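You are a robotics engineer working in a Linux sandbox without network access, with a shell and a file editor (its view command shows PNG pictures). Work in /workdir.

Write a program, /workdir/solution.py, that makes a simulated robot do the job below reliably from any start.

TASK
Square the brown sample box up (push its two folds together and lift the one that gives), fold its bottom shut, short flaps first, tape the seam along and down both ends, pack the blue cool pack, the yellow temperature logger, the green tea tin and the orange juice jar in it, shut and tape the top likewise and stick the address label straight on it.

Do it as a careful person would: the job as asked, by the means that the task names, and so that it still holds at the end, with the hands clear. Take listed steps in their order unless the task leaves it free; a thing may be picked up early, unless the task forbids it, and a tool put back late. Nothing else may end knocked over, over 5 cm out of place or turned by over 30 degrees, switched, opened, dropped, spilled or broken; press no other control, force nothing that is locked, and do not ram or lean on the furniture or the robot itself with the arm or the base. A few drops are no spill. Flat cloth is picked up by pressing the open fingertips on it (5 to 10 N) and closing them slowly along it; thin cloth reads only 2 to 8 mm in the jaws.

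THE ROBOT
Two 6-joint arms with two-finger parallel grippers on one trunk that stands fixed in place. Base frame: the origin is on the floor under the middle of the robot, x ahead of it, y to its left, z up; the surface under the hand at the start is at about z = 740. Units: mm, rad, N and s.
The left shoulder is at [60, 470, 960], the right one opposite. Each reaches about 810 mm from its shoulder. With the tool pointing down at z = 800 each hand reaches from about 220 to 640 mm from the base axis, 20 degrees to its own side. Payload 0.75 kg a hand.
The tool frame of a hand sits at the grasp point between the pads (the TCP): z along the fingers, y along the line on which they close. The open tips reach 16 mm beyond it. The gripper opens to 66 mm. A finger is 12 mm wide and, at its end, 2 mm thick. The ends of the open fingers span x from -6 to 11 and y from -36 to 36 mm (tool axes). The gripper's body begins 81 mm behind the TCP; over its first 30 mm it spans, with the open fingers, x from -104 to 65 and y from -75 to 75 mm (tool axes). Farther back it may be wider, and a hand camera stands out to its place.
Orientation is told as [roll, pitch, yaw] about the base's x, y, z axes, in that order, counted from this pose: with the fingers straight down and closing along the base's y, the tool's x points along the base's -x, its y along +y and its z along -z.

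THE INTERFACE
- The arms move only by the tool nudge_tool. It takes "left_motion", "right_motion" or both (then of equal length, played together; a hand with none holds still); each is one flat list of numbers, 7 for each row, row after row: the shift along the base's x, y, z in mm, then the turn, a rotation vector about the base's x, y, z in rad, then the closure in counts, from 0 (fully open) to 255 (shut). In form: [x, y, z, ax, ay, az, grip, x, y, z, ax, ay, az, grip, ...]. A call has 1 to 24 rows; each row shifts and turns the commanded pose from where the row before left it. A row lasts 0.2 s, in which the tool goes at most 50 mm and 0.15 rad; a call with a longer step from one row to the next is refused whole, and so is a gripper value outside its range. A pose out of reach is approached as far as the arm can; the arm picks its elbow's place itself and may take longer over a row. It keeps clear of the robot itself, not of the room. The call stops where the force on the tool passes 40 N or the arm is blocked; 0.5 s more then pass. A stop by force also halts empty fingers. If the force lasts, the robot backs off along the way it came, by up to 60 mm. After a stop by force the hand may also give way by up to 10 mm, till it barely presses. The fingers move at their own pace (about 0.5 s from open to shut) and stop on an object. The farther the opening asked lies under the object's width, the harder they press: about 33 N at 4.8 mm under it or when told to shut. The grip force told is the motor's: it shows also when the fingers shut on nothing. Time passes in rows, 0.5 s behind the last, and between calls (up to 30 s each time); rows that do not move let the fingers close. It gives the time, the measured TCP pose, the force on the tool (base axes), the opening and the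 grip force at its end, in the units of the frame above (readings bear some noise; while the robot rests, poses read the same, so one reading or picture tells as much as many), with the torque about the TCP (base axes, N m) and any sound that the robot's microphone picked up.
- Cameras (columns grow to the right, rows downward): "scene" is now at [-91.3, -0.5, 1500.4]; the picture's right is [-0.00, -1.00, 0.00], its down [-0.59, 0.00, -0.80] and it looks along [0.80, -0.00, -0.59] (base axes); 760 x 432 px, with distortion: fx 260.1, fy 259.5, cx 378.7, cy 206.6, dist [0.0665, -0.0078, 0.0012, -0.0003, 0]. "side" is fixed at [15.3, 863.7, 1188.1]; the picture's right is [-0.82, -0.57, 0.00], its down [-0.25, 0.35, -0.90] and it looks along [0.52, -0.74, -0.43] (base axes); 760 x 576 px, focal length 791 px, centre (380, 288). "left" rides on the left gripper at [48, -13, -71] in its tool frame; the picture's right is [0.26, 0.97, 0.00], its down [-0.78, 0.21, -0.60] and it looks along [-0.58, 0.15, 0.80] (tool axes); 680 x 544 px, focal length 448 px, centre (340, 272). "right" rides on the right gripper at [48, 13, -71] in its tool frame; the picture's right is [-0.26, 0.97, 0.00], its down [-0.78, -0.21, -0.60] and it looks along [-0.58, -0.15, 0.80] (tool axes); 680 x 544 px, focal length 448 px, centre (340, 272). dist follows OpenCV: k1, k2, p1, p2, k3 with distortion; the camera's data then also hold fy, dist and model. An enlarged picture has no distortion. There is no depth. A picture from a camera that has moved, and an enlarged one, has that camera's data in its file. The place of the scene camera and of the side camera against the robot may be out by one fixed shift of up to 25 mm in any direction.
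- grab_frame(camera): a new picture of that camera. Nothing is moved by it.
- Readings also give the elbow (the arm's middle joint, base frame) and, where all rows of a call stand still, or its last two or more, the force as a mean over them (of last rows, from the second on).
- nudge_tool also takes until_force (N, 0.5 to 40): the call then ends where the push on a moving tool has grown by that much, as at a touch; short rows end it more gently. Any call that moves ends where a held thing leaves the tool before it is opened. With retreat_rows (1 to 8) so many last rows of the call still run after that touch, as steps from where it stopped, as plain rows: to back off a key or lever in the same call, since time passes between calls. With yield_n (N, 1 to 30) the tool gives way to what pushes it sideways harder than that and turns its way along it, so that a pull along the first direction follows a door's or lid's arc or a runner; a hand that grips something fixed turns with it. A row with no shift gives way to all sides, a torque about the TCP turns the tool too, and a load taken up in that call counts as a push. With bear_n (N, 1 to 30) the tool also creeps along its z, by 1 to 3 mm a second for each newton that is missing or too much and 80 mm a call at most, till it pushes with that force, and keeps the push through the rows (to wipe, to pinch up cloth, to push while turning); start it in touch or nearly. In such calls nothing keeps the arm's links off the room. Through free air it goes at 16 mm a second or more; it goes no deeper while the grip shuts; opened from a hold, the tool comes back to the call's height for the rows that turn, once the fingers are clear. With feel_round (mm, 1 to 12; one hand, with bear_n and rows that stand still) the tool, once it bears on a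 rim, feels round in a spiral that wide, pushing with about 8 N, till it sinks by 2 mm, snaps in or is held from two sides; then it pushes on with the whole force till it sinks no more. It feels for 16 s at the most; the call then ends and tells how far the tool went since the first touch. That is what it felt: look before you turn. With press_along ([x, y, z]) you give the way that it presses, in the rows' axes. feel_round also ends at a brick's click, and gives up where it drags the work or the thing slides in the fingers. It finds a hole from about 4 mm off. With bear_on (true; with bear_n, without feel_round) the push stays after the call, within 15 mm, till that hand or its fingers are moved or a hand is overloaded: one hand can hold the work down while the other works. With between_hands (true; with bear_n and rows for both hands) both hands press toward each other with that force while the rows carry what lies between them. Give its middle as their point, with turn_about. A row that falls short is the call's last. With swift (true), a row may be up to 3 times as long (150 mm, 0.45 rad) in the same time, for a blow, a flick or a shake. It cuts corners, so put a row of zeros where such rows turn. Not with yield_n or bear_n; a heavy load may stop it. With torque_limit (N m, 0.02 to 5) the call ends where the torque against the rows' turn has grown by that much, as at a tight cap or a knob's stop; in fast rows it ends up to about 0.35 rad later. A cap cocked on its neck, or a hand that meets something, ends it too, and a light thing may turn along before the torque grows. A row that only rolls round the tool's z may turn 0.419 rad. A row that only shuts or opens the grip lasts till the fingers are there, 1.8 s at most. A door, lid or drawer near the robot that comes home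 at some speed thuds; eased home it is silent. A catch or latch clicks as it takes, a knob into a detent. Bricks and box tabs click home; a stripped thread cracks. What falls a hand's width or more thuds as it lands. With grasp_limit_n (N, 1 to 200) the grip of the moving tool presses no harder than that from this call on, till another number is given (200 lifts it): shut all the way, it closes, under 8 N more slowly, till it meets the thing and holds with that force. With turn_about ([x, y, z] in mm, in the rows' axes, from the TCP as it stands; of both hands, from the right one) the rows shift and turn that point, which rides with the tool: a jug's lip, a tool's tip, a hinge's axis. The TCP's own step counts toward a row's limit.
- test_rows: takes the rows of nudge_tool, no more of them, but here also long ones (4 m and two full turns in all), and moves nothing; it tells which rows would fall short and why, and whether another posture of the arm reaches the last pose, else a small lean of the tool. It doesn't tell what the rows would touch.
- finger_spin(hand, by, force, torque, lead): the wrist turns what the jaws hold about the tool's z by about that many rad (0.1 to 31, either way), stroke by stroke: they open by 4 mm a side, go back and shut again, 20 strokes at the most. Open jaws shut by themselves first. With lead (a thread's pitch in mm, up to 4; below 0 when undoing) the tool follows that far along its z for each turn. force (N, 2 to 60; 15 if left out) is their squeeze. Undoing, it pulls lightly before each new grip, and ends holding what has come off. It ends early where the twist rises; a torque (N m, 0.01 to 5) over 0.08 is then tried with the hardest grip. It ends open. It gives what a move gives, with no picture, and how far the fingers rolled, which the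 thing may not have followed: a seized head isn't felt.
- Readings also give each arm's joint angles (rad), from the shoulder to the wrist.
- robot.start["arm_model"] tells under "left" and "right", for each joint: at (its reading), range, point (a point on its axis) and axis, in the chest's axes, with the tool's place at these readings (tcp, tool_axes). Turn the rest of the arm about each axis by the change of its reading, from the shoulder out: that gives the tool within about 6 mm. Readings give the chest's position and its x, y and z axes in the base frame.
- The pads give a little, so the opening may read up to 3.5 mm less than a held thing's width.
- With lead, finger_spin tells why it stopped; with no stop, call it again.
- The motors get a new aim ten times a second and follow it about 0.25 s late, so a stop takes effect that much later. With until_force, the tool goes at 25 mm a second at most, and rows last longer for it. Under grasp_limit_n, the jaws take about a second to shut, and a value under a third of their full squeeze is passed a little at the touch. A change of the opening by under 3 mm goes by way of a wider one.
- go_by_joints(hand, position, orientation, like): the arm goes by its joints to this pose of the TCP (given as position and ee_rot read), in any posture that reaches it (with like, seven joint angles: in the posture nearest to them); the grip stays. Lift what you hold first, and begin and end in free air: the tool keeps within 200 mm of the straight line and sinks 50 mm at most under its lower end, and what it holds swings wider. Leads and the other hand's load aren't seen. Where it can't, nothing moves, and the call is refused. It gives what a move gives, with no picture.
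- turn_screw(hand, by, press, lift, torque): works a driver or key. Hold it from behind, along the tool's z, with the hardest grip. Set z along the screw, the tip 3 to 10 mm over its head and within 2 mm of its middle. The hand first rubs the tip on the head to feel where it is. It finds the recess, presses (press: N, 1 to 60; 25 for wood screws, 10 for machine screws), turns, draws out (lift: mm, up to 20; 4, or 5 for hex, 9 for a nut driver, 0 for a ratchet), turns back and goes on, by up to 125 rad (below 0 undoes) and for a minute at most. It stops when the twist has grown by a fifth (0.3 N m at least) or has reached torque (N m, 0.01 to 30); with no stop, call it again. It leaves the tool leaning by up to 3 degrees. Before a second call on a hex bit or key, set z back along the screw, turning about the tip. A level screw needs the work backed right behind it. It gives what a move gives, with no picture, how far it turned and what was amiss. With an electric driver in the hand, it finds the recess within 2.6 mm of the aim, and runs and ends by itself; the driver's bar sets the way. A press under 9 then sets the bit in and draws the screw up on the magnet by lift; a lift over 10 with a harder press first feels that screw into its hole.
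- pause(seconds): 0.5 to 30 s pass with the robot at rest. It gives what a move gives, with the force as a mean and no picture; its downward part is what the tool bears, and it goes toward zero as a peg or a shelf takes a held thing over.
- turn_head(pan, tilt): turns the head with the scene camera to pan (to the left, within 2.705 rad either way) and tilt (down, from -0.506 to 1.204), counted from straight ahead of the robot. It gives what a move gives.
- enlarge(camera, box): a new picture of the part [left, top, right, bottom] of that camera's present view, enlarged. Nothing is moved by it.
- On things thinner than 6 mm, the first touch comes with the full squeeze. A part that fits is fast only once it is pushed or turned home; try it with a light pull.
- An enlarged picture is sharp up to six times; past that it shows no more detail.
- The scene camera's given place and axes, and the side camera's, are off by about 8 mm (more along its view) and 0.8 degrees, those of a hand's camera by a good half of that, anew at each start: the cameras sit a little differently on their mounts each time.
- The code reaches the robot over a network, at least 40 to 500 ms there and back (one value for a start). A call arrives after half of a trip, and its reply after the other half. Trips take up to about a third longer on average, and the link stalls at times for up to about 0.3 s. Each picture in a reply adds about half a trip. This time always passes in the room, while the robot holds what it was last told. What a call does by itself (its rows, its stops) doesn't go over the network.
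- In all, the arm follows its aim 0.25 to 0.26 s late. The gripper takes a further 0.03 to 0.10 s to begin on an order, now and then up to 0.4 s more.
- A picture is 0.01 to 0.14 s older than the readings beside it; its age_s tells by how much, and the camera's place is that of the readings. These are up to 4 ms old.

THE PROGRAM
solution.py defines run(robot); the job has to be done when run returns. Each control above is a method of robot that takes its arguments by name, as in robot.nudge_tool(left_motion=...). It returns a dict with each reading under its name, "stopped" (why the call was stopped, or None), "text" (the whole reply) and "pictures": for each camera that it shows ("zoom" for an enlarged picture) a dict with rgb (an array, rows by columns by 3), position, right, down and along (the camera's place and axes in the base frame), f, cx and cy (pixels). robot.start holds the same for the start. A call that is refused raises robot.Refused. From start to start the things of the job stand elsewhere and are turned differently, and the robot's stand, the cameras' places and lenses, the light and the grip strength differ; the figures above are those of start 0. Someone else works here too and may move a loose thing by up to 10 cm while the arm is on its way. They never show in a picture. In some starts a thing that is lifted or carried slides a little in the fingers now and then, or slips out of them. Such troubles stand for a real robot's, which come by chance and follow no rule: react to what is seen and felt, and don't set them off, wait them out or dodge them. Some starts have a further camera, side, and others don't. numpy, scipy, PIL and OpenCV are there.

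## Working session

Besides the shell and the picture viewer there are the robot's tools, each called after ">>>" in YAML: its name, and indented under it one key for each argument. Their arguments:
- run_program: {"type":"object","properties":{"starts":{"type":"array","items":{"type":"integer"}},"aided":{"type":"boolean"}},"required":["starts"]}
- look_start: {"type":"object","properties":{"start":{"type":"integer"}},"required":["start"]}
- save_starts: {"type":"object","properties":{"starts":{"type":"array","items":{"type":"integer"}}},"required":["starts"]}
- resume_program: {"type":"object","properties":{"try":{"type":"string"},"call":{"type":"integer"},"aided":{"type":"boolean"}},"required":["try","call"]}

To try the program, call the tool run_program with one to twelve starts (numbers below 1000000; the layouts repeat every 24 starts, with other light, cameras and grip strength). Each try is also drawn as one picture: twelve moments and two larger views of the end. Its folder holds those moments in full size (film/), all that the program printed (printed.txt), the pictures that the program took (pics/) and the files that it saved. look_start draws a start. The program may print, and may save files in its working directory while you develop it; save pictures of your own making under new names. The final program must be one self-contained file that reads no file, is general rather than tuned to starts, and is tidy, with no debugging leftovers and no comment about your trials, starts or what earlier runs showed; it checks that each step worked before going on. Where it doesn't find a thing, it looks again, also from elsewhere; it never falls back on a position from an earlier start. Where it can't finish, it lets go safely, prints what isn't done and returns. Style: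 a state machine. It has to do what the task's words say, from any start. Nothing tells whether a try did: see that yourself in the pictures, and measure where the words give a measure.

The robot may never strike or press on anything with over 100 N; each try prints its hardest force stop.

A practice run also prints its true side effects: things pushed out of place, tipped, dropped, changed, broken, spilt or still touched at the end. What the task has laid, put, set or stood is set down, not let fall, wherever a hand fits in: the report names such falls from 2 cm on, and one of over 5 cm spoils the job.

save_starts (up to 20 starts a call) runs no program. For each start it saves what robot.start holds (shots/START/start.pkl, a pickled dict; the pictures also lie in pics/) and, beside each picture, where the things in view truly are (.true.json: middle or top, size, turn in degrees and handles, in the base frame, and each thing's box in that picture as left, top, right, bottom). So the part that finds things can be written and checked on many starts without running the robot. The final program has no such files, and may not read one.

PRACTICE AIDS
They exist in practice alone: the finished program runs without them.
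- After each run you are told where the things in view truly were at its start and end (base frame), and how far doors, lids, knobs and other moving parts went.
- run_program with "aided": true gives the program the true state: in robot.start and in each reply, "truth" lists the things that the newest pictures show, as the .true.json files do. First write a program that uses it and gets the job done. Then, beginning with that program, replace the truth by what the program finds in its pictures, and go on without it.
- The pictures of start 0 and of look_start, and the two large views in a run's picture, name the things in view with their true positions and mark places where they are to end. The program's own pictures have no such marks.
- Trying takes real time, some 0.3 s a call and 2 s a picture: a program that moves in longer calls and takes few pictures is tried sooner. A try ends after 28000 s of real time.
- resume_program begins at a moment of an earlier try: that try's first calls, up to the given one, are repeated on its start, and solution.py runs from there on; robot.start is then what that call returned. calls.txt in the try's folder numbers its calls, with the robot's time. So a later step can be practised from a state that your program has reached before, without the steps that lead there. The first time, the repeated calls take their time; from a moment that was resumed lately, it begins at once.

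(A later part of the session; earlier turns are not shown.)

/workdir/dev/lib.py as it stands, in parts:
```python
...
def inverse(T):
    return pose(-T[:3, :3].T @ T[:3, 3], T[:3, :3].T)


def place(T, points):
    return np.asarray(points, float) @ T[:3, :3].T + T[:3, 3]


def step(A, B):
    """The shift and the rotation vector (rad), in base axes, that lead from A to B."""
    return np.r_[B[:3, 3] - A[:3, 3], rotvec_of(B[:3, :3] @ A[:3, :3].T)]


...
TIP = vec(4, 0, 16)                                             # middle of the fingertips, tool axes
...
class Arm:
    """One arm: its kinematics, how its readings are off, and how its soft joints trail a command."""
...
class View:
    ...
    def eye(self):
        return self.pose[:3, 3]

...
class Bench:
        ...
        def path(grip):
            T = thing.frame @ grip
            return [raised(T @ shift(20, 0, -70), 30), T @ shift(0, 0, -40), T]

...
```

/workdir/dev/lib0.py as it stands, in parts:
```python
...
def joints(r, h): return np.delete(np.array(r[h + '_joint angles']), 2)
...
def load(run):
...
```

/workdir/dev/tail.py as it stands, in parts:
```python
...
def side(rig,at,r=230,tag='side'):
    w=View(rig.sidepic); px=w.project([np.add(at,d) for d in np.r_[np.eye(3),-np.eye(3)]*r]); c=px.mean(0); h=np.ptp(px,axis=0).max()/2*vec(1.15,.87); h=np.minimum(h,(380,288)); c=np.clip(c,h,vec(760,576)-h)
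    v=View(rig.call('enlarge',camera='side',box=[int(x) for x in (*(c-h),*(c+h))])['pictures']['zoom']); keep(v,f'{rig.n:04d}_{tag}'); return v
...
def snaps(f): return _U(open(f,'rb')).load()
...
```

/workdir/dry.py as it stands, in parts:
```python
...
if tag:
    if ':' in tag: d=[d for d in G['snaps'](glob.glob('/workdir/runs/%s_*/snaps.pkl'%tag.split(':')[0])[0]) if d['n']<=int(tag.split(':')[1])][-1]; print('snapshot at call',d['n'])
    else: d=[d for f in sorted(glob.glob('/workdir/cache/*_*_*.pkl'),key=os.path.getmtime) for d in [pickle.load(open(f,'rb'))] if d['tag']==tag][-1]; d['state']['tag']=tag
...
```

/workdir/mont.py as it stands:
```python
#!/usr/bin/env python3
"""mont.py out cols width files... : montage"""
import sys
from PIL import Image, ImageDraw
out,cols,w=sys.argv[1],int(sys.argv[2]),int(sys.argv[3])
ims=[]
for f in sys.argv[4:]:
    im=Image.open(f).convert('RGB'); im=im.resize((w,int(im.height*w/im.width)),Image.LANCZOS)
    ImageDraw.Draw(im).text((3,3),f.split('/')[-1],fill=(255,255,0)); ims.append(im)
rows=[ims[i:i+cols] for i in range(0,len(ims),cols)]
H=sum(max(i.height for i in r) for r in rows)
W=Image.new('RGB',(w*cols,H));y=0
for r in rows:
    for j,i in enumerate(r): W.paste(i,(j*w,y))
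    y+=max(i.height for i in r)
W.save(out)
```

>>> run_program:
  starts: [3,0,14,9]
  aided: true

```text
start 3: the program ran to its end; ended at 265 s after 137 calls; force stops 0; side effects: parcel back bottom is still touched; parcel front bottom is still touched; parcel gun is still touched; picture: runs/034_start3/film.png
truly, at the start (base frame, mm): brown sample box middle [415.0, 170.0, 742.0], turned -90.0 degrees; blue cool pack middle [585.0, 454.0, 752.0], turned 176.0 degrees; brown sample box inside top [370.0, 170.0, 828.0], turned -90.0 degrees; yellow temperature logger middle [416.0, 466.0, 750.0], turned -163.0 degrees; green tea tin middle [301.0, 328.0, 760.0], turned 100.0 degrees; orange juice jar middle [407.0, 358.0, 770.0], turned 14.0 degrees; address label middle [410.0, -390.0, 815.0], turned -90.0 degrees; brown sample box back bottom flap middle [321.0, 0.0, 752.0], turned to 0.0 degrees (shut 90.0, open 0.0); brown sample box back wall middle [415.0, 0.0, 752.0], turned to 178.0 degrees (shut 90.0, open 0.0); brown sample box back top flap middle [509.0, 0.0, 752.0], turned to 0.0 degrees (shut 90.0, open 0.0); brown sample box front bottom flap middle [321.0, 170.0, 742.0], turned to 0.0 degrees (shut 90.0, open 0.0); brown sample box left bottom flap middle [325.0, 205.0, 749.0], turned to 0.0 degrees (shut 90.0, open 0.0); brown sample box left wall middle [415.0, 205.0, 749.0], turned to 2.0 degrees (shut 90.0, open 0.0); red tape gun middle [424.0, -233.0, 769.0], turned 5.0 degrees; brown sample box front top flap middle [509.0, 170.0, 742.0], turned to 0.0 degrees (shut 90.0, open 0.0); brown sample box left top flap middle [505.0, 205.0, 749.0], turned to 0.0 degrees (shut 90.0, open 0.0)
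truly, at the end (base frame, mm): brown sample box middle [322.0, -72.0, 876.0], turned -32.0 degrees; blue cool pack middle [585.0, 454.0, 752.0], turned 176.0 degrees; brown sample box inside top [368.0, 1.0, 921.0], turned -32.0 degrees; yellow temperature logger middle [416.0, 466.0, 750.0], turned -163.0 degrees; green tea tin middle [301.0, 328.0, 760.0], turned 100.0 degrees; orange juice jar middle [407.0, 361.0, 770.0], turned 14.0 degrees; address label middle [410.0, -390.0, 815.0], turned -90.0 degrees; brown sample box left bottom flap middle [302.0, 43.0, 923.0], turned to 90.0 degrees (shut 90.0, open 0.0); red tape gun middle [611.0, -258.0, 1046.0], turned -79.0 degrees; brown sample box front bottom flap middle [345.0, -35.0, 927.0], turned to 90.3 degrees (shut 90.0, open 0.0); brown sample box back bottom flap middle [392.0, 38.0, 927.0], turned to 90.3 degrees (shut 90.0, open 0.0); brown sample box left wall middle [265.0, 67.0, 876.0], turned to 89.8 degrees (shut 90.0, open 0.0); brown sample box back wall middle [415.0, 75.0, 876.0], turned to 90.2 degrees (shut 90.0, open 0.0); brown sample box right bottom flap middle [435.0, -41.0, 923.0], turned to 90.0 degrees (shut 90.0, open 0.0); brown sample box left top flap middle [265.0, 67.0, 786.0], turned to 0.0 degrees (shut 90.0, open 0.0); brown sample box right wall middle [471.0, -64.0, 876.0], turned to 89.8 degrees (shut 90.0, open 0.0)
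truly, parts that move: brown sample box back bottom flap turns from 90 (shut) to 0 (open) degrees: 0 at the start, 0 to 90.3 on the way, 90.3 at the end; brown sample box back wall turns from 90 (shut) to 0 (open) degrees: 178 at the start, 45 to 178 on the way, 90.2 at the end; brown sample box back top flap turns from 90 (shut) to 0 (open) degrees: 0 at the start, -1.8 to 0.5 on the way, 0.5 at the end; brown sample box front bottom flap turns from 90 (shut) to 0 (open) degrees: 0 at the start, 0 to 90.3 on the way, 90.3 at the end; brown sample box left bottom flap turns from 90 (shut) to 0 (open) degrees: 0 at the start, 0 to 158.7 on the way, 90 at the end; brown sample box left wall turns from 90 (shut) to 0 (open) degrees: 2 at the start, 2 to 135 on the way, 89.8 at the end; brown sample box front top flap turns from 90 (shut) to 0 (open) degrees: 0 at the start, 0 to 3.2 on the way, 1.2 at the end; brown sample box left top flap turns from 90 (shut) to 0 (open) degrees: 0 at the start, 0 to 0 on the way, 0 at the end
ended in tape bottom call 136
EXC Trouble('the robot refused: it found no way there; nothing moved') [('main', 1746), ('tape', 1499), ('swing', 1184), ('swing', 428), ('straighten_through', 439), ('_logged', 1625), ('call', 335)]
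real 281 cpu 13

start 0: the program ran to its end; ended at 100 s after 61 calls; force stops 1, the hardest at 40 N; side effects: parcel right is still touched; parcel back is still touched; parcel left is still touched; picture: runs/034_start0/film.png
truly, at the start (base frame, mm): brown sample box middle [489.0, 138.0, 742.0], turned -100.0 degrees; blue cool pack middle [582.0, 355.0, 752.0], turned 25.0 degrees; brown sample box inside top [445.0, 146.0, 828.0], turned -100.0 degrees; yellow temperature logger middle [520.0, 529.0, 750.0], turned -2.0 degrees; green tea tin middle [444.0, 345.0, 760.0], turned -58.0 degrees; orange juice jar middle [375.0, 510.0, 770.0], turned 165.0 degrees; address label middle [561.0, -421.0, 815.0], turned -66.0 degrees; brown sample box back bottom flap middle [367.0, -13.0, 752.0], turned to 0.0 degrees (shut 90.0, open 0.0); brown sample box right bottom flap middle [364.0, -48.0, 745.0], turned to -0.0 degrees (shut 90.0, open 0.0); brown sample box back wall middle [459.0, -29.0, 752.0], turned to 178.0 degrees (shut 90.0, open 0.0); brown sample box back top flap middle [551.0, -45.0, 752.0], turned to 0.0 degrees (shut 90.0, open 0.0); brown sample box front bottom flap middle [396.0, 155.0, 742.0], turned to 0.0 degrees (shut 90.0, open 0.0); brown sample box left bottom flap middle [406.0, 189.0, 749.0], turned to 0.0 degrees (shut 90.0, open 0.0); brown sample box left wall middle [495.0, 173.0, 749.0], turned to 2.0 degrees (shut 90.0, open 0.0); brown sample box front top flap middle [581.0, 122.0, 742.0], turned to 0.0 degrees (shut 90.0, open 0.0); brown sample box left top flap middle [583.0, 157.0, 749.0], turned to 0.0 degrees (shut 90.0, open 0.0)
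truly, at the end (base frame, mm): brown sample box middle [486.0, 72.0, 751.0], turned -99.0 degrees; blue cool pack middle [582.0, 355.0, 752.0], turned 25.0 degrees; brown sample box inside top [443.0, 86.0, 838.0], turned -99.0 degrees; yellow temperature logger middle [520.0, 529.0, 750.0], turned -2.0 degrees; green tea tin middle [444.0, 345.0, 760.0], turned -58.0 degrees; orange juice jar middle [375.0, 510.0, 770.0], turned 165.0 degrees; address label middle [561.0, -421.0, 815.0], turned -66.0 degrees; brown sample box left wall middle [496.0, 134.0, 807.0], turned to 41.8 degrees (shut 90.0, open 0.0); brown sample box right wall middle [458.0, -105.0, 823.0], turned to 41.8 degrees (shut 90.0, open 0.0); brown sample box back wall middle [467.0, -43.0, 878.0], turned to 138.2 degrees (shut 90.0, open 0.0); brown sample box left top flap middle [584.0, 120.0, 807.0], turned to 0.0 degrees (shut 90.0, open 0.0); brown sample box left bottom flap middle [407.0, 148.0, 806.0], turned to -0.0 degrees (shut 90.0, open 0.0); brown sample box right top flap middle [547.0, -119.0, 823.0], turned to -0.0 degrees (shut 90.0, open 0.0); brown sample box back top flap middle [560.0, -58.0, 879.0], turned to 0.0 degrees (shut 90.0, open 0.0); brown sample box right bottom flap middle [369.0, -91.0, 823.0], turned to -0.0 degrees (shut 90.0, open 0.0); brown sample box back bottom flap middle [375.0, -29.0, 878.0], turned to 0.0 degrees (shut 90.0, open 0.0)
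truly, parts that move: brown sample box back bottom flap turns from 90 (shut) to 0 (open) degrees: 0 at the start, 0 to 0 on the way, 0 at the end; brown sample box right bottom flap turns from 90 (shut) to 0 (open) degrees: -0 at the start, -0 to -0 on the way, -0 at the end; brown sample box back wall turns from 90 (shut) to 0 (open) degrees: 178 at the start, 137.9 to 178 on the way, 138.2 at the end; brown sample box back top flap turns from 90 (shut) to 0 (open) degrees: 0 at the start, 0 to 0 on the way, 0 at the end; brown sample box front bottom flap turns from 90 (shut) to 0 (open) degrees: 0 at the start, 0 to 0.3 on the way, 0.2 at the end; brown sample box left bottom flap turns from 90 (shut) to 0 (open) degrees: 0 at the start, 0 to 0 on the way, -0 at the end; brown sample box left wall turns from 90 (shut) to 0 (open) degrees: 2 at the start, 2 to 42.1 on the way, 41.8 at the end; brown sample box front top flap turns from 90 (shut) to 0 (open) degrees: 0 at the start, 0 to 0.1 on the way, 0.1 at the end
ended in square_up lying call 61
EXC Trouble('the arm was stopped: stopped in row 4 (left hand): the force on the tool passed its limit at 40 N (th [('main', 1746), ('square_up', 1410), ('move', 382), ('_p', 1658), ('play', 354)]
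real 108 cpu 11

start 14: the program ran to its end; ended at 282 s after 151 calls; force stops 0; side effects: parcel back bottom is still touched; parcel front bottom is still touched; parcel gun is still touched; picture: runs/034_start14/film.png
truly, at the start (base frame, mm): brown sample box middle [350.0, 217.0, 742.0], turned -58.0 degrees; blue cool pack middle [540.0, 480.0, 752.0], turned 76.0 degrees; brown sample box inside top [312.0, 194.0, 828.0], turned -58.0 degrees; yellow temperature logger middle [440.0, 443.0, 750.0], turned 107.0 degrees; green tea tin middle [314.0, 599.0, 760.0], turned -9.0 degrees; orange juice jar middle [339.0, 448.0, 770.0], turned 114.0 degrees; address label middle [345.0, -342.0, 815.0], turned -118.0 degrees; brown sample box back bottom flap middle [359.0, 23.0, 752.0], turned to 0.0 degrees (shut 90.0, open 0.0); brown sample box front bottom flap middle [270.0, 168.0, 742.0], turned to 0.0 degrees (shut 90.0, open 0.0); brown sample box left bottom flap middle [255.0, 200.0, 749.0], turned to 0.0 degrees (shut 90.0, open 0.0); brown sample box back wall middle [439.0, 72.0, 752.0], turned to 178.0 degrees (shut 90.0, open 0.0); brown sample box left wall middle [332.0, 247.0, 749.0], turned to 2.0 degrees (shut 90.0, open 0.0); brown sample box back top flap middle [519.0, 122.0, 752.0], turned to 0.0 degrees (shut 90.0, open 0.0); brown sample box front top flap middle [430.0, 266.0, 742.0], turned to 0.0 degrees (shut 90.0, open 0.0); brown sample box left top flap middle [408.0, 294.0, 749.0], turned to 0.0 degrees (shut 90.0, open 0.0); red tape gun middle [476.0, -155.0, 769.0], turned 8.0 degrees
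truly, at the end (base frame, mm): brown sample box middle [292.0, -37.0, 876.0], turned -33.0 degrees; blue cool pack middle [540.0, 480.0, 752.0], turned 76.0 degrees; brown sample box inside top [340.0, 35.0, 921.0], turned -33.0 degrees; yellow temperature logger middle [440.0, 443.0, 750.0], turned 107.0 degrees; green tea tin middle [314.0, 599.0, 760.0], turned -9.0 degrees; orange juice jar middle [339.0, 448.0, 770.0], turned 114.0 degrees; address label middle [345.0, -342.0, 815.0], turned -118.0 degrees; brown sample box left bottom flap middle [275.0, 78.0, 923.0], turned to 90.0 degrees (shut 90.0, open 0.0); brown sample box front bottom flap middle [316.0, -1.0, 927.0], turned to 90.3 degrees (shut 90.0, open 0.0); brown sample box back bottom flap middle [365.0, 71.0, 927.0], turned to 90.3 degrees (shut 90.0, open 0.0); red tape gun middle [643.0, -200.0, 1137.0], turned -16.0 degrees; brown sample box left wall middle [239.0, 102.0, 876.0], turned to 89.5 degrees (shut 90.0, open 0.0); brown sample box back wall middle [389.0, 107.0, 876.0], turned to 90.5 degrees (shut 90.0, open 0.0); brown sample box right bottom flap middle [406.0, -8.0, 923.0], turned to 90.0 degrees (shut 90.0, open 0.0); brown sample box left top flap middle [239.0, 102.0, 786.0], turned to 0.0 degrees (shut 90.0, open 0.0); brown sample box right wall middle [442.0, -32.0, 876.0], turned to 89.5 degrees (shut 90.0, open 0.0)
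truly, parts that move: brown sample box back bottom flap turns from 90 (shut) to 0 (open) degrees: 0 at the start, 0 to 90.3 on the way, 90.3 at the end; brown sample box front bottom flap turns from 90 (shut) to 0 (open) degrees: 0 at the start, 0 to 90.3 on the way, 90.3 at the end; brown sample box left bottom flap turns from 90 (shut) to 0 (open) degrees: 0 at the start, 0 to 159.2 on the way, 90 at the end; brown sample box back wall turns from 90 (shut) to 0 (open) degrees: 178 at the start, 45 to 178 on the way, 90.5 at the end; brown sample box left wall turns from 90 (shut) to 0 (open) degrees: 2 at the start, 2 to 135 on the way, 89.5 at the end; brown sample box back top flap turns from 90 (shut) to 0 (open) degrees: 0 at the start, -1.4 to 0.3 on the way, -0.3 at the end; brown sample box front top flap turns from 90 (shut) to 0 (open) degrees: 0 at the start, 0 to 2.9 on the way, 0.6 at the end; brown sample box left top flap turns from 90 (shut) to 0 (open) degrees: 0 at the start, 0 to 0 on the way, 0 at the end
ended in tape bottom call 150
EXC Trouble('the robot refused: it found no way there; nothing moved') [('main', 1746), ('tape', 1499), ('swing', 1184), ('swing', 428), ('straighten_through', 439), ('_logged', 1625), ('call', 335)]
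real 303 cpu 15

start 9: the program ran to its end; ended at 99 s after 65 calls; force stops 1, the hardest at 52 N; side effects: parcel left is still touched; parcel right is still touched; parcel back is still touched; picture: runs/034_start9/film.png
truly, at the start (base frame, mm): brown sample box middle [380.0, 17.0, 742.0], turned -94.0 degrees; blue cool pack middle [487.0, 307.0, 752.0], turned 177.0 degrees; brown sample box inside top [336.0, 20.0, 828.0], turned -94.0 degrees; yellow temperature logger middle [428.0, 439.0, 750.0], turned 36.0 degrees; green tea tin middle [298.0, 250.0, 760.0], turned 47.0 degrees; orange juice jar middle [451.0, 192.0, 770.0], turned 19.0 degrees; address label middle [454.0, -576.0, 815.0], turned -57.0 degrees; brown sample box back bottom flap middle [274.0, -146.0, 752.0], turned to 0.0 degrees (shut 90.0, open 0.0); brown sample box left wall middle [383.0, 52.0, 749.0], turned to 2.0 degrees (shut 90.0, open 0.0); brown sample box left bottom flap middle [293.0, 58.0, 749.0], turned to 0.0 degrees (shut 90.0, open 0.0); brown sample box back wall middle [368.0, -153.0, 752.0], turned to 178.0 degrees (shut 90.0, open 0.0); brown sample box front bottom flap middle [287.0, 24.0, 742.0], turned to 0.0 degrees (shut 90.0, open 0.0); brown sample box left top flap middle [472.0, 45.0, 749.0], turned to 0.0 degrees (shut 90.0, open 0.0); brown sample box front top flap middle [474.0, 10.0, 742.0], turned to 0.0 degrees (shut 90.0, open 0.0); brown sample box back top flap middle [461.0, -160.0, 752.0], turned to 0.0 degrees (shut 90.0, open 0.0)
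truly, at the end (base frame, mm): brown sample box middle [367.0, -69.0, 800.0], turned -94.0 degrees; blue cool pack middle [487.0, 307.0, 752.0], turned 177.0 degrees; brown sample box inside top [326.0, -24.0, 876.0], turned -94.0 degrees; yellow temperature logger middle [428.0, 439.0, 750.0], turned 36.0 degrees; green tea tin middle [298.0, 250.0, 760.0], turned 47.0 degrees; orange juice jar middle [451.0, 192.0, 770.0], turned 19.0 degrees; address label middle [454.0, -576.0, 815.0], turned -57.0 degrees; brown sample box back wall middle [358.0, -212.0, 892.0], turned to 178.0 degrees (shut 90.0, open 0.0); brown sample box left wall middle [370.0, -35.0, 789.0], turned to 2.0 degrees (shut 90.0, open 0.0); brown sample box back top flap middle [451.0, -219.0, 892.0], turned to 0.0 degrees (shut 90.0, open 0.0); brown sample box back bottom flap middle [264.0, -206.0, 892.0], turned to 0.0 degrees (shut 90.0, open 0.0); brown sample box left bottom flap middle [280.0, -29.0, 789.0], turned to -0.0 degrees (shut 90.0, open 0.0); brown sample box left top flap middle [460.0, -41.0, 789.0], turned to 0.0 degrees (shut 90.0, open 0.0); brown sample box front bottom flap middle [274.0, -63.0, 800.0], turned to 0.2 degrees (shut 90.0, open 0.0); brown sample box front top flap middle [461.0, -75.0, 800.0], turned to -0.0 degrees (shut 90.0, open 0.0); red tape gun middle [511.0, -348.0, 769.0], turned -11.0 degrees
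truly, parts that move: brown sample box back bottom flap turns from 90 (shut) to 0 (open) degrees: 0 at the start, 0 to 0 on the way, 0 at the end; brown sample box left wall turns from 90 (shut) to 0 (open) degrees: 2 at the start, 2 to 2.1 on the way, 2 at the end; brown sample box left bottom flap turns from 90 (shut) to 0 (open) degrees: 0 at the start, 0 to 0 on the way, -0 at the end; brown sample box back wall turns from 90 (shut) to 0 (open) degrees: 178 at the start, 177.9 to 178 on the way, 178 at the end; brown sample box front bottom flap turns from 90 (shut) to 0 (open) degrees: 0 at the start, 0 to 0.2 on the way, 0.2 at the end; brown sample box left top flap turns from 90 (shut) to 0 (open) degrees: 0 at the start, 0 to 0 on the way, 0 at the end; brown sample box front top flap turns from 90 (shut) to 0 (open) degrees: 0 at the start, 0 to 0 on the way, -0 at the end; brown sample box back top flap turns from 90 (shut) to 0 (open) degrees: 0 at the start, 0 to 0 on the way, 0 at the end
ended in square_up lying call 65
EXC Trouble('the arm was stopped: stopped in row 11 (right hand): the force on the tool passed its limit at 52 N ( [('main', 1746), ('square_up', 1410), ('move', 382), ('_p', 1658), ('play', 354)]
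real 103 cpu 10
```

```bash
cd /workdir && for s in 3 0 14 9; do echo "#### $s"; cut -c1-230 runs/034_start$s/notes.txt; done
```

```text
#### 3
== survey lying call 0 t 0 cpu 1
gauge [-3.2  3.8  0.   0.   0.   0.1]
== make_room lying call 46 t 83 cpu 10
  47 see box q 0.97 moved 0.9 [411.5 173.3] 0.0 [2. 0. 0. 0. 0.] br[-4.7 85.9 -0.1] le[  2.3 120.9  -0.1] lw=2
== square_up lying call 48 t 85 cpu 10
  50 see box q 0.96 moved 0.5 [411.5 172.9] -0.1 [2. 0. 0. 0. 0.] br[-4.7 86.3 -0.1] ba[  5.3 -83.7  -0.4] le[  2.3 121.3   0. ] bw=178 lw=2
    57 press l 20N off [ 6.2 -1.6  5.3] F [-5.9 23.1  1.3] r 20N off [5.9 1.7 9.1] F [ -6.5 -25.1   1.5]
  67 see box q 0.62 moved inf [410.6 -18.8] 0.5 [81.5  0.   0.   0.   0. ] br[-85.8  -5.5   1. ] ba[ 87.2 -12.5   1. ] le[  1.2 112.5  -0. ] ri[   1.2 -130.5    1. ] bw=92 lw=88 rw=88
== stand_up lying call 68 t 128 cpu 11
  70 see box q 0.68 moved 0.2 [410.7 -18.7] 0.6 [81.6  0.   0.   0.   0. ] br[-85.8  -5.6   1. ] ba[ 87.2 -12.6   1.1] le[  1.2 112.4  -0. ] ri[   1.2 -130.6    1.2] bw=92 lw=88 rw=88
    75 press l 6N off [-1.2  2.7  1.6] F [-4.1 11.   2.8] r 6N off [ 2.3 -1.4 -0.5] F [ -4.6 -11.2   3.4]
    81 press l 0N off [-3.7  1.9  2.1] F [-0.8 -0.5  2.6] r 0N off [-1.9  1.7 -0.8] F [-2.4 -0.3 -0.1]
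  83 see box q 0.83 moved 7.3 [367.5  22.3] 1.8 [83.  0.  0.  0.  0.] br[-85.5   9.4  -1.3] le[  1.9 121.9  -1.3] ri[   0.7 -122.2   -1.3] lw=83 rw=83
== fold_short_flaps bottom call 84 t 155 cpu 11
  85 see box q 0.85 moved 0.0 [367.5  22.3] 1.8 [82.9  0.   0.   0.   0. ] br[-85.5   9.5  -1.3] le[  1.9 122.   -1.3] ri[   0.7 -122.1   -1.3] lw=83 rw=83
  87 see box q 0.82 moved 0.3 [367.5  22.2] 1.9 [82.8  0.   0.   0.   0. ] br[-85.4   9.8  -1.3] ba[ 87.  -10.7  -1.3] le[  2.2 122.   -1.3] ri[   0.4 -122.    -1.3] bw=97 lw=83 rw=83
== fold_long_flaps bottom call 91 t 171 cpu 12
  92 see box q 0.89 moved 10.8 [365.6  23.2] 2.0 [89.6  0.   0.  88.  88. ] br[-87.9  -0.1  -1.3] ba[86.2 -0.9 -1.3] le[  0.2 121.   -1.3] ri[  -0.8 -122.1   -1.3] bw=90 lbf=85 lw=90 rbf=85 rw=90
  97 see box q 0.79 moved 0.1 [365.5  23.4] 2.0 [89.6  0.   0.  88.  88. ] br[-87.8  -0.3  -1.3] ba[86.2 -1.  -1.3] le[  0.2 120.9  -1.3] ri[  -0.8 -122.2   -1.3] bw=90 lbf=85 lw=90 rbf=85 rw=90
    100 press l 6N off [ 2.1  3.  -0.4] F [-1.2 12.   3.2] r 6N off [ 2.6 -5.1 -2.7] F [ -2.7 -16.9   0. ]
    106 press l 0N off [-3.3 -0.6 -3.5] F [-3.2  1.5  1.3] r 0N off [ 3.8 -2.1  2. ] F [-0.9 -2.   2.1]
  108 see box q 0.63 moved 16.8 [362.3   6.3] 59.8 [87.5  0.   0.  88.  88. ] br[-84.7   2.1  -1.3] ba[88.3 -4.6 -1.3] le[  2.6 120.2  -1.3] ri[   1.5 -123.6   -1.3] bw=92 lbf=85 lw=88 rbf=85 rw=88
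  110 see box q 0.68 moved 1.2 [362.4   6.3] 59.5 [88.4  0.   0.  88.  88. ] br[-84.7   1.7  -1.3] ba[88.3 -4.  -1.3] le[  1.9 120.3  -1.3] ri[   2.1 -123.5   -1.3] bw=92 ftf=1 lbf=85 lw=88 rbf=85 rw=88
    113 press l 7N off [-0.6 -2.4 -1.5] F [ 2.5 -1.  17.2] r 7N off [ 2.5  0.9 -1.9] F [ 4.2  1.4 13.1]
== hold_shut bottom call 115 t 216 cpu 13
  121 see box q 0.80 moved 3.8 [365.3   8.1] 58.6 [88.8 50.6 42.5 88.  88. ] br[-89.   -0.   -1.3] ba[84.9 -2.4 -1.3] le[  0.2 120.4  -1.3] bbf=47 bw=90 fbf=46 ftf=2 lbf=87 lw=90 rbf=87
    124 press l 14N off [ 1.6 -2.2 -2.1] F [-0.6  2.5 24.8]
  125 see box q 0.83 moved 3.2 [365.4   9.3] 57.1 [90. 90. 90. 90. 90.] br[-89.2  -2.4  -1.3] ba[84.7 -0.3 -1.3] le[ -3.1 120.3  -1.3] ri[  -0.8 -123.8   -1.3] bbf=90 bw=90 fbf=90 ftf=1 lbf=90 lw=90 rbf=90 rw=90
== take_gun bottom call 126 t 243 cpu 13
  127 see tape gun q 0.87 moved 0.5 [ 377.2 -249.1] 4.9  no truth
  130 see tape gun q 0.81 moved 2.8 [ 380.  -249.2] 5.1  true off [-5.5  0.5  0. ] [-5.5  0.2  0. ] tilt 0
== tape bottom call 135 t 261 cpu 13
#### 0
== survey lying call 0 t 0 cpu 1
== make_room lying call 46 t 75 cpu 11
  47 see box q 0.96 moved 1.2 [487.9 140.4] -9.4 [2. 0. 0. 0. 0.] 
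== square_up lying call 48 t 77 cpu 11
  50 see box q 0.96 moved 0.2 [487.9 140.2] -9.5 [2. 0. 0. 0. 0.] 
    57 press l 20N off [6.5 1.1 4.1] F [-3.3 23.3  2.1] r 20N off [12.2  2.8 10.8] F [-11.  -27.    1.3]
  ! 61 ['stopped in row 4 (left hand): the force on the tool passed its limit at 40 N (the readings are from after the stop); the commanded pose is now the measured one']
#### 14
== survey lying call 0 t 0 cpu 1
gauge [ 3.7 -0.8  0.   0.   0.   0. ]
== make_room lying call 46 t 78 cpu 10
  47 see box q 0.93 moved 1.4 [354.4 215.4] 32.1 [2. 0. 0. 0. 0.] br[-4.7 86.3  0.2] le[  2.3 121.2  -0.5] lw=2
  49 see box q 1.00 moved 1.9 [355.1 217. ] 31.6 [2. 0. 0. 0. 0.] br[-4.7 85.3  1.6] ba[  5.3 -84.8   1.7] le[  2.3 120.3   1.2] ri[  -1.7 -120.3    1.2] bw=178 lw=2 rw=2
    51 press l 4N off [1.9 1.3 4.1] F [-4.5  1.9 23.2] r 4N off [1.6 2.1 6.6] F [ -9.3 -10.8  18.1]
    53 press l 0N off [ 4.6 -0.9  4.3] F [-4.6  6.7 10.7] r 0N off [8.5 0.8 7.1] F [4.  0.6 2. ]
  55 see box q 0.87 moved 5.2 [366.8 194.8] 11.5 [2. 0. 0. 0. 0.] br[-4.7 86.1  2. ] ba[  5.3 -83.4   1.8] le[  2.3 120.6   1.1] ri[  -1.7 -119.1    2. ] bw=178 lw=2 rw=2
== square_up lying call 56 t 96 cpu 11
  58 see box q 0.92 moved 1.1 [365.5 194.6] 11.9 [2. 0. 0. 0. 0.] br[-4.7 86.   0.8] ba[  5.3 -83.5   1.6] le[  2.3 120.5  -0.3] ri[  -1.7 -119.2    1.9] bw=178 lw=2 rw=2
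    65 press l 20N off [5.7 1.5 2.5] F [-9.3 26.5  1.9] r 20N off [ 7.4  2.3 10.9] F [  2.  -26.5   2.3]
  73 see box q 0.83 moved 9.6 [396.7  36.4] 11.8 [77.9  0.   0.   0.   0. ] br[-84.8  18.3   2. ] ba[ 85.2 -17.4   2.3] le[  0.2 122.5   1.8] ri[  -0.8 -121.3    3.5] bw=102 lw=78 rw=78
== stand_up lying call 74 t 137 cpu 12
  76 see box q 0.81 moved 0.2 [396.6  36.5] 11.8 [77.8  0.   0.   0.   0. ] br[-84.8  18.4   1.9] ba[ 85.2 -18.3   2.4] le[  0.2 121.5   1.9] ri[  -0.8 -122.2    3.6] bw=102 lw=78 rw=78
    80 press l 6N off [2.8 1.7 0. ] F [-7.5 15.9  5.5] r 6N off [ 3.6 -5.6 -0.3] F [ -2.7 -16.2   3.9]
    86 press l 0N off [4.5 0.5 1. ] F [-2.8  4.2  2.6] r 0N off [-0.4 -1.1  0.7] F [-3.8 -6.9  3.3]
  88 see box q 0.70 moved 4.2 [351.5  48.9] -1.4 [87.6  0.   0.   0.   0. ] br[-89.    5.3  -1.3] ba[84.3 -3.3 -1.3] le[ -2.  122.5  -1.3] ri[  -2.7 -121.6   -1.3] bw=93 fbf=1 lw=87 rw=87
== fold_short_flaps bottom call 89 t 161 cpu 12
  90 see box q 0.69 moved 0.1 [351.5  48.9] -1.5 [87.6  0.   0.   0.   0. ] br[-89.    5.3  -1.3] ba[84.3 -3.2 -1.3] le[ -2.  122.6  -1.3] ri[  -2.7 -121.5   -1.3] bw=93 fbf=1 lw=87 rw=87
  92 see box q 0.69 moved 0.1 [351.5  49. ] -1.5 [87.7  0.   0.   0.   0. ] br[-89.    5.1  -1.3] ba[84.3 -3.3 -1.3] le[ -2.1 122.5  -1.3] ri[  -2.6 -121.6   -1.3] bw=93 fbf=1 lw=87 rw=87
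== fold_long_flaps bottom call 96 t 177 cpu 13
  97 see box q 0.85 moved 3.6 [352.4  45.7] -1.1 [88.4  0.   0.  88.  88. ] br[-90.9   4.   -1.3] ba[82.3 -0.7 -1.3] le[ -3.1 123.7  -1.3] ri[  -5.5 -120.4   -1.3] bw=91 fbf=1 lbf=85 lw=89 rbf=84 rw=89
  105 see box q 0.72 moved 0.6 [352.3  46.2] -1.0 [88.7  0.   0.  88.  88. ] br[-90.8   3.6  -1.3] ba[82.3 -1.3 -1.3] le[ -2.9 123.2  -1.3] ri[  -5.5 -120.9   -1.3] bw=91 fbf=1 lbf=85 lw=89 rbf=84 rw=89
    108 press l 6N off [ 3.5  4.8 -0.8] F [-4.9 16.2  1.8] r 6N off [ 3.1 -5.2 -3. ] F [ -3.7 -18.7   0.6]
    114 press l 0N off [-2.9  0.7 -3.2] F [-1.7  0.9  2.6] r 0N off [ 6.3 -4.   1.9] F [ 2.  -1.3  0.9]
  116 see box q 0.65 moved 19.2 [342.   33.6] 59.5 [87.1  0.   0.  88.  88. ] br[-83.5   3.5  -1.3] ba[89.7 -4.7 -1.3] le[  4.8 121.7  -1.3] ri[   2.3 -122.4   -1.3] bw=92 fbf=1 lbf=85 lw=88 rbf=84 rw=88
  121 see box q 0.70 moved 0.4 [342.   33.6] 59.5 [87.4  0.   0.  88.  88. ] br[-83.5   3.4  -1.3] ba[89.7 -4.7 -1.3] le[  4.7 121.6  -1.3] ri[   2.4 -122.4   -1.3] bw=92 fbf=1 ftf=1 lbf=85 lw=88 rbf=84 rw=88
    124 press l 7N off [ 0.4 -3.1 -1.1] F [ 0.6 -0.9 14.4] r 7N off [ 3.   0.7 -2.5] F [ 2.7  0.  11.6]
== hold_shut bottom call 126 t 239 cpu 14
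  131 see box q 0.61 moved 4.6 [343.2  32.6] 57.6 [87.9 48.5 44.7 88.  88. ] br[-85.6   1.9  -1.3] ba[87.4 -1.8 -1.3] le[  2.7 122.1  -1.3] ri[  -0.9 -121.9   -1.3] bbf=46 bw=90 fbf=46 ftf=2 lbf=87 lw=90 rbf=87 rw=90
    138 press l 14N off [ 1.6 -0.6 -1.6] F [-1.   1.4 21.9]
  139 see box q 0.80 moved 8.1 [346.   38.2] 54.1 [92.2 90.  90.  90.  90. ] br[-90.8  -3.7  -1.3] ba[83.5  2.9 -1.3] le[ -8.6 121.4  -1.3] ri[   1.9 -123.    -1.3] bbf=90 bw=90 fbf=90 lbf=90 lw=90 rbf=90 rw=90
== take_gun bottom call 140 t 261 cpu 14
  141 see tape gun q 0.84 moved 2.3 [ 439.5 -175.3] 8.8  no truth
  144 see tape gun q 0.77 moved 2.7 [ 440.5 -176.6] 8.0  true off [-6.4 -0.8  0. ] [-6.7 -0.3  0. ] tilt 0
== tape bottom call 149 t 278 cpu 14
#### 9
== survey lying call 0 t 0 cpu 1
== make_room lying call 46 t 67 cpu 10
  47 see box q 0.93 moved 0.9 [374.1  18.2] -3.9 [2. 0. 0. 0. 0.] 
  49 see box q 0.92 moved 0.3 [374.3  18. ] -4.0 [2. 0. 0. 0. 0.] 
    51 press l 4N off [ 0.9 -0.9  5.4] F [-5.5 10.  18.8] r 4N off [0.7 1.3 5. ] F [-4.4 -6.3 27.7]
    53 press l 0N off [ 7.2 -0.8  6.2] F [ 4.6 -2.7  0.4] r 0N off [5.4 2.  5.9] F [4.  0.9 1.7]
  55 see box q 0.71 moved 4.4 [358.7  18.2] -4.1 [2. 0. 0. 0. 0.] 
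== square_up lying call 56 t 80 cpu 10
  58 see box q 0.88 moved 0.3 [358.5  18. ] -4.1 [2. 0. 0. 0. 0.] 
    61 press l 20N off [ 3.  -2.4  3.6] F [-4.7 28.4  1.2] r 20N off [1.  0.4 0.3] F [ -4.4 -23.9   1. ]
  ! 65 ['stopped in row 11 (right hand): the force on the tool passed its limit at 52 N (the readings are from after the stop); the commanded pose is now the measured one']
```

View /workdir/runs/034_start0/film.png

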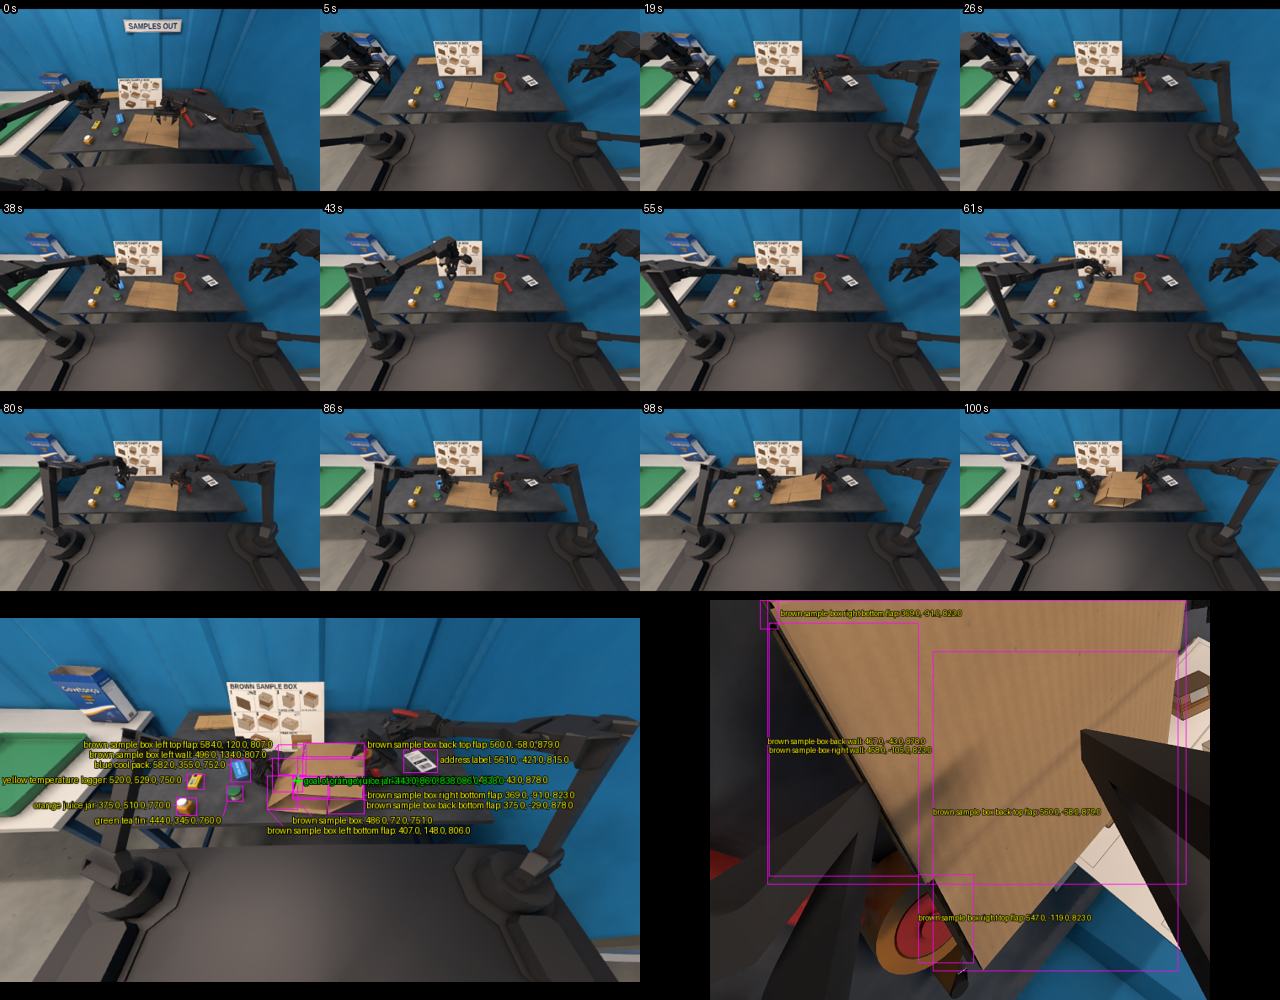

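```bash
cd /workdir && cat > lg <<'E'
#!/usr/bin/env python3
# lg run_start first last : per-call arm state from snapshots
import sys,pickle,glob
sys.path.insert(0,'/workdir/dev')
import lib
from lib import *
np.set_printoptions(precision=1,suppress=True,linewidth=220)
r=glob.glob('/workdir/runs/'+sys.argv[1].replace('_','_start'))[0]
class U(pickle.Unpickler):
    def persistent_load(s,n): return getattr(lib,n)
S=U(open(r+'/snaps.pkl','rb')).load()
for d in S:
    if int(sys.argv[2])<=d['n']<=int(sys.argv[3]):
        out=[]
        box=d['state'].get('box'); I=inverse(box.frame) if box is not None and box.frame is not None and len(sys.argv)>4 else np.eye(4)
        for x in d['arms']:
            a=Arm.__new__(Arm); a.__dict__.update(x); e=step(a.goal,a.now)
            out.append(f"{a.side[0]} tip {place(I@a.now,TIP)} off {place(a.now,TIP)-place(a.goal,TIP)} r{np.degrees(e[3:])} F{a.force} w{a.width:.0f} q4 {a.joints[4]:.2f}")
        print(d['n'],'%.0f'%d['key'][0],' | '.join(out))
E
chmod +x lg; ./lg 034_0 50 61 b; ./lg 034_9 58 65 b;  ./lg 034_3 50 66 b
```

```text
51 83 l tip [ -0.6 131.   15.2] off [-0.8 -1.1  1.3] r[ 0.  -0.3 -0.1] F[ 2.  -0.3  1.1] w66 q4 0.92 | r tip [  -1.6 -262.6   20.7] off [-1.5  0.4 -0.7] r[-0.3  0.1 -0. ] F[1.3 1.5 1.8] w66 q4 0.86
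52 84 l tip [ -1.3 130.9  13. ] off [-1.5 -1.1 -0.8] r[ 0.1 -0.1 -0.3] F[ 0.2 -0.1  2.8] w66 q4 0.91 | r tip [  -2.8 -262.2   19. ] off [-2.7  1.1 -2.3] r[0.2 0.1 0.4] F[3.1 2.1 1.6] w66 q4 0.85
53 85 l tip [ -1.5 131.4  12. ] off [-1.6 -0.6 -1.8] r[ 0.1  0.  -0.3] F[-4.2  1.2  2.3] w66 q4 0.91 | r tip [  -2.  -262.9   19.1] off [-2.   0.2 -2.3] r[0.1 0.1 0.2] F[-2.6 -1.7  1.3] w66 q4 0.85
54 86 l tip [ -1.3 131.8  12. ] off [-1.3 -0.2 -1.8] r[ 0.1  0.  -0.1] F[-3.3  0.6  1.6] w66 q4 0.91 | r tip [  -1.8 -263.9   18.8] off [-1.9 -0.9 -2.5] r[-0.   0.4  0.1] F[-6.  -5.3  0.9] w66 q4 0.85
55 87 l tip [ -2.2 132.8  11.7] off [-2.   0.9 -2.1] r[0.1 0.4 0. ] F[-6.1  2.3  0.8] w66 q4 0.92 | r tip [  -1.  -263.7   20.2] off [-1.1 -0.7 -1.1] r[0.  0.4 0.2] F[-5.2 -5.9  0.6] w66 q4 0.86
56 88 l tip [  2.9 130.2   3.4] off [3.4 2.5 3.5] r[-0.2  0.1  0.4] F[-6.9  3.4  1.2] w66 q4 0.91 | r tip [   4.8 -256.7   11.7] off [4.9 0.3 4.3] r[-0.  -0.4 -0.3] F[-7.3 -5.9  1.8] w66 q4 0.85
57 90 l tip [  6.2 129.4   3.9] off [6.5 1.1 4.1] r[ 0.2 -0.4 -0.2] F[-3.3 23.3  2.1] w66 q4 0.91 | r tip [  11.5 -253.    18.2] off [12.2  2.8 10.8] r[-0.4 -1.4 -0.1] F[-11.  -27.    1.3] w66 q4 0.87
58 92 l tip [  6.7 129.2   3.9] off [7.  1.7 4.1] r[ 0.1 -0.4 -0.2] F[-3.6 23.7  1.7] w66 q4 0.91 | r tip [  12.1 -253.1   23.7] off [12.8  3.1  4.1] r[-0.5 -1.4 -0. ] F[  4.7 -12.8  -4. ] w66 q4 0.89
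59 95 l tip [  6.9 126.9   4.1] off [7.7 4.2 4.3] r[ 0.1 -0.5 -0.6] F[-2.3 17.3  2.3] w66 q4 0.91 | r tip [   9.5 -253.6   51.8] off [10.3  4.1  5.2] r[-0.2 -0.9 -0.5] F[ -0.3 -11.9  -3.9] w66 q4 0.94
60 98 l tip [11.9 92.7  2.1] off [18.1 35.6 -0.1] r[ 2.7 -0.7  0.2] F[ 6.6 23.7  9.2] w66 q4 0.89 | r tip [  19.5 -271.4  156. ] off [ 17.5 -13.4   5.1] r[-1.3 -1.4 -0.7] F[  4.4 -13.3   5.8] w66 q4 0.79
61 100 l tip [10.9 63.   2.4] off [ 0.2  0.2 -0.3] r[-0.   0.   0.1] F[-1.7 -4.1  3.4] w66 q4 0.86 | r tip [  16.7 -273.9  166.8] off [ 0.6 -0.5  0.5] r[-0.  -0.  -0.1] F[-5.7 -3.5 -1. ] w66 q4 0.76
59 85 l tip [  0.7 131.7  13.6] off [ 0.6 -0.5 -0.2] r[ 0.1 -0.3 -0. ] F[ 0.8 -1.1  2.6] w66 q4 0.78 | r tip [  -0.6 -262.5   21.1] off [-0.6  0.3 -0.3] r[ 0.2  0.2 -0. ] F[1.3 1.4 3.5] w66 q4 0.53
60 87 l tip [  0.1 130.6   1. ] off [0.3 3.4 1.2] r[0.3 0.1 0.5] F[-3.6  6.4  5.1] w66 q4 0.76 | r tip [  -0.7 -258.9    7.2] off [-0.8 -1.  -0.1] r[-0.1  0.1 -0.1] F[-4.3 -2.6  2.4] w66 q4 0.49
61 89 l tip [  3.1 125.1   3.4] off [ 3.  -2.4  3.6] r[ 0.3 -0.6 -0.6] F[-4.7 28.4  1.2] w66 q4 0.76 | r tip [   0.9 -257.3    7.7] off [1.  0.4 0.3] r[-0.4 -0.1  0.2] F[ -4.4 -23.9   1. ] w66 q4 0.50
62 90 l tip [  4.1 124.4   3.9] off [ 3.9 -2.2  4.1] r[ 0.2 -0.7 -0.4] F[-2.  24.7  1.6] w66 q4 0.76 | r tip [   3.4 -258.    19.1] off [ 3.4  0.1 -0.4] r[-0.4 -0.5 -0. ] F[ -1.1 -18.9  -5.7] w66 q4 0.53
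63 93 l tip [  4.  121.3   2.7] off [ 4.  -0.5  2.9] r[ 0.1 -0.6 -0.4] F[-4.7 21.8  0.7] w66 q4 0.77 | r tip [   2.8 -259.5   46.4] off [ 2.8 -0.3 -0.2] r[-0.5 -0.4 -0.1] F[ -1.2 -15.   -4. ] w66 q4 0.60
64 97 l tip [ 1.2 49.9  3.6] off [ 0.9 -4.8  1.5] r[-0.4 -0.5 -0.1] F[ 5.8 -5.9 -4.8] w66 q4 0.64 | r tip [  -0.6 -259.1  152.2] off [-0.4  2.   1.3] r[ 0.2 -0.2 -0.1] F[ 5.8  1.7 -2. ] w66 q4 0.79
65 99 l tip [ 8.1 22.3  5.1] off [-0.4 -0.5  0.1] r[-0.1  0.  -0. ] F[-1.8  4.3  6.3] w66 q4 0.58 | r tip [  11.7 -240.4  183.3] off [-0.4 -0.1 -0.3] r[-0.  0. -0.] F[ 2.4  0.  -0.7] w66 q4 0.89
51 92 l tip [ -0.7 130.5  12.7] off [-0.7 -1.7 -1.1] r[-0.1  0.  -0.3] F[-1.9  1.   2.4] w66 q4 0.67 | r tip [   0.5 -261.1   20.7] off [ 0.5  1.6 -0.7] r[ 0.2 -0.3  0.2] F[1.6 1.3 2. ] w66 q4 0.85
52 93 l tip [ -0.6 132.2  12.4] off [-0.6 -0.  -1.5] r[-0.1  0.2 -0.2] F[-1.4  1.3  2.1] w66 q4 0.67 | r tip [  -1.4 -262.    19.1] off [-1.4  0.7 -2.2] r[0.  0.1 0.1] F[-2.1 -1.5  1.4] w66 q4 0.86
53 94 l tip [ -0.5 132.7  12.2] off [-0.5  0.5 -1.6] r[0.1 0.1 0.1] F[ 0.8 -0.4  2.8] w66 q4 0.67 | r tip [  -2.4 -262.5   18.8] off [-2.4  0.3 -2.6] r[-0.1  0.4  0.3] F[-2.5 -2.7  1.1] w66 q4 0.86
54 95 l tip [ -0.4 132.8  11.9] off [-0.4  0.6 -1.9] r[0.1 0.1 0.2] F[-0.9  0.3  0.8] w66 q4 0.67 | r tip [  -2.  -263.6   18.7] off [-2.  -0.8 -2.6] r[-0.4  0.2  0.4] F[-0.2  0.8  1.1] w66 q4 0.86
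55 96 l tip [ -1.6 133.4  11.7] off [-1.6  1.3 -2.1] r[ 0.4  0.4 -0. ] F[-3.   2.4  1.9] w66 q4 0.68 | r tip [  -1.7 -263.3   18.6] off [-1.7 -0.5 -2.7] r[-0.3  0.3  0.1] F[2.4 1.7 0.8] w66 q4 0.86
56 98 l tip [  3.1 127.5   3. ] off [3.1 0.3 3.2] r[-0.  -0.2  0. ] F[-5.9  2.7  1.8] w66 q4 0.65 | r tip [   3.5 -257.9   13.8] off [ 3.5 -0.1  6.4] r[ 0.3 -0.4 -0.4] F[-6.3 -7.4  1.7] w66 q4 0.84
57 100 l tip [  6.2 125.6   5.1] off [ 6.2 -1.6  5.3] r[ 0.2 -0.6 -0. ] F[-5.9 23.1  1.3] w66 q4 0.66 | r tip [   5.9 -256.1   16.5] off [5.9 1.7 9.1] r[ 0.  -0.9 -0.3] F[ -6.5 -25.1   1.5] w66 q4 0.85
58 103 l tip [  6.6 125.6   5.1] off [ 6.6 -0.7  5.3] r[ 0.3 -0.7  0.2] F[-5.2 20.5  1.6] w66 q4 0.66 | r tip [   8.  -255.5   25.3] off [8.  2.8 5.8] r[-0.1 -1.  -0.2] F[ -0.1 -17.   -4.1] w66 q4 0.88
59 106 l tip [  5.5 121.1   5. ] off [ 5.5 -0.4  5.2] r[-0.  -0.7  0.2] F[-3.3 16.3  1.4] w66 q4 0.66 | r tip [   7.5 -255.3   54.1] off [7.5 4.  7.5] r[ 0.4 -1.  -0.4] F[ -1.  -14.6  -2.6] w66 q4 0.93
60 109 l tip [ 4.9 55.6  5.4] off [4.9 0.9 3.3] r[ 0.1 -0.4  0.5] F[ 1.8  5.3 -0.6] w66 q4 0.59 | r tip [   6.1 -258.5  162.9] off [ 6.1  2.6 12. ] r[ 0.7 -0.8 -0.4] F[ 5.9 -0.1  4.7] w66 q4 0.84
61 112 l tip [ 4.8 11.1  4.9] off [4.8 1.  3.3] r[ 0.  -0.3  0.9] F[1.4 2.1 1.6] w66 q4 0.88 | r tip [   5.5 -201.7  201.3] off [ 5.5  4.3 20.9] r[ 1.9 -0.7 -0.8] F[-3.5 -5.2 12.3] w65 q4 0.79
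62 117 l tip [  5.8 189.5 164.3] off [ 5.8 -0.6  2.7] r[-0.   0.1  0.6] F[ 0.1 -0.4 -4.1] w66 q4 1.28 | r tip [   6.6 -198.   197.2] off [ 6.6 12.5 42.8] r[ 4.3 -1.4 -1.6] F[-4.3 -2.3 26.5] w63 q4 0.76
63 120 l tip [  6.6 189.8 165.2] off [ 6.6 -0.3  3.6] r[ 0.  -0.   0.5] F[ 0.  -0.2 -3.7] w66 q4 1.28 | r tip [   7.7 -120.5  139.1] off [ 7.7 -1.5 17.1] r[ 1.  -0.7 -1. ] F[ -8.7 -13.   11.5] w66 q4 1.09
64 125 l tip [  7.2 190.4 166.8] off [7.2 0.3 5.1] r[ 0.1 -0.3  0.5] F[ 3.  -0.1 -3.7] w66 q4 1.28 | r tip [   3.9 -302.8  223. ] off [ 3.9 -0.7  7.1] r[-0.  -0.2 -0.4] F[ 5.8  4.2 -1. ] w66 q4 0.94
```

```bash
cd /workdir && ls runs/034_start0/film runs/034_start0/pics | head -40; python3 mont.py v/m.png 2 760 $(ls runs/034_start0/film/* | tail -4) $(ls runs/034_start9/film/* | tail -4)
```

```text
runs/034_start0/film:
00_0s.png
01_5s.png
02_19s.png
03_26s.png
04_38s.png
05_43s.png
06_55s.png
07_61s.png
08_80s.png
09_86s.png
10_98s.png
11_100s.png

runs/034_start0/pics:
000_left.json
000_left.png
000_right.json
000_right.png
000_scene.json
000_scene.png
000_side.json
000_side.png
003_scene.json
003_scene.png
004_zoom.json
004_zoom.png
005_zoom.json
005_zoom.png
007_right.json
007_right.png
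010_right.json
010_right.png
012_right.json
012_right.png
015_right.json
015_right.png
017_right.json
017_right.png
019_right.json
```

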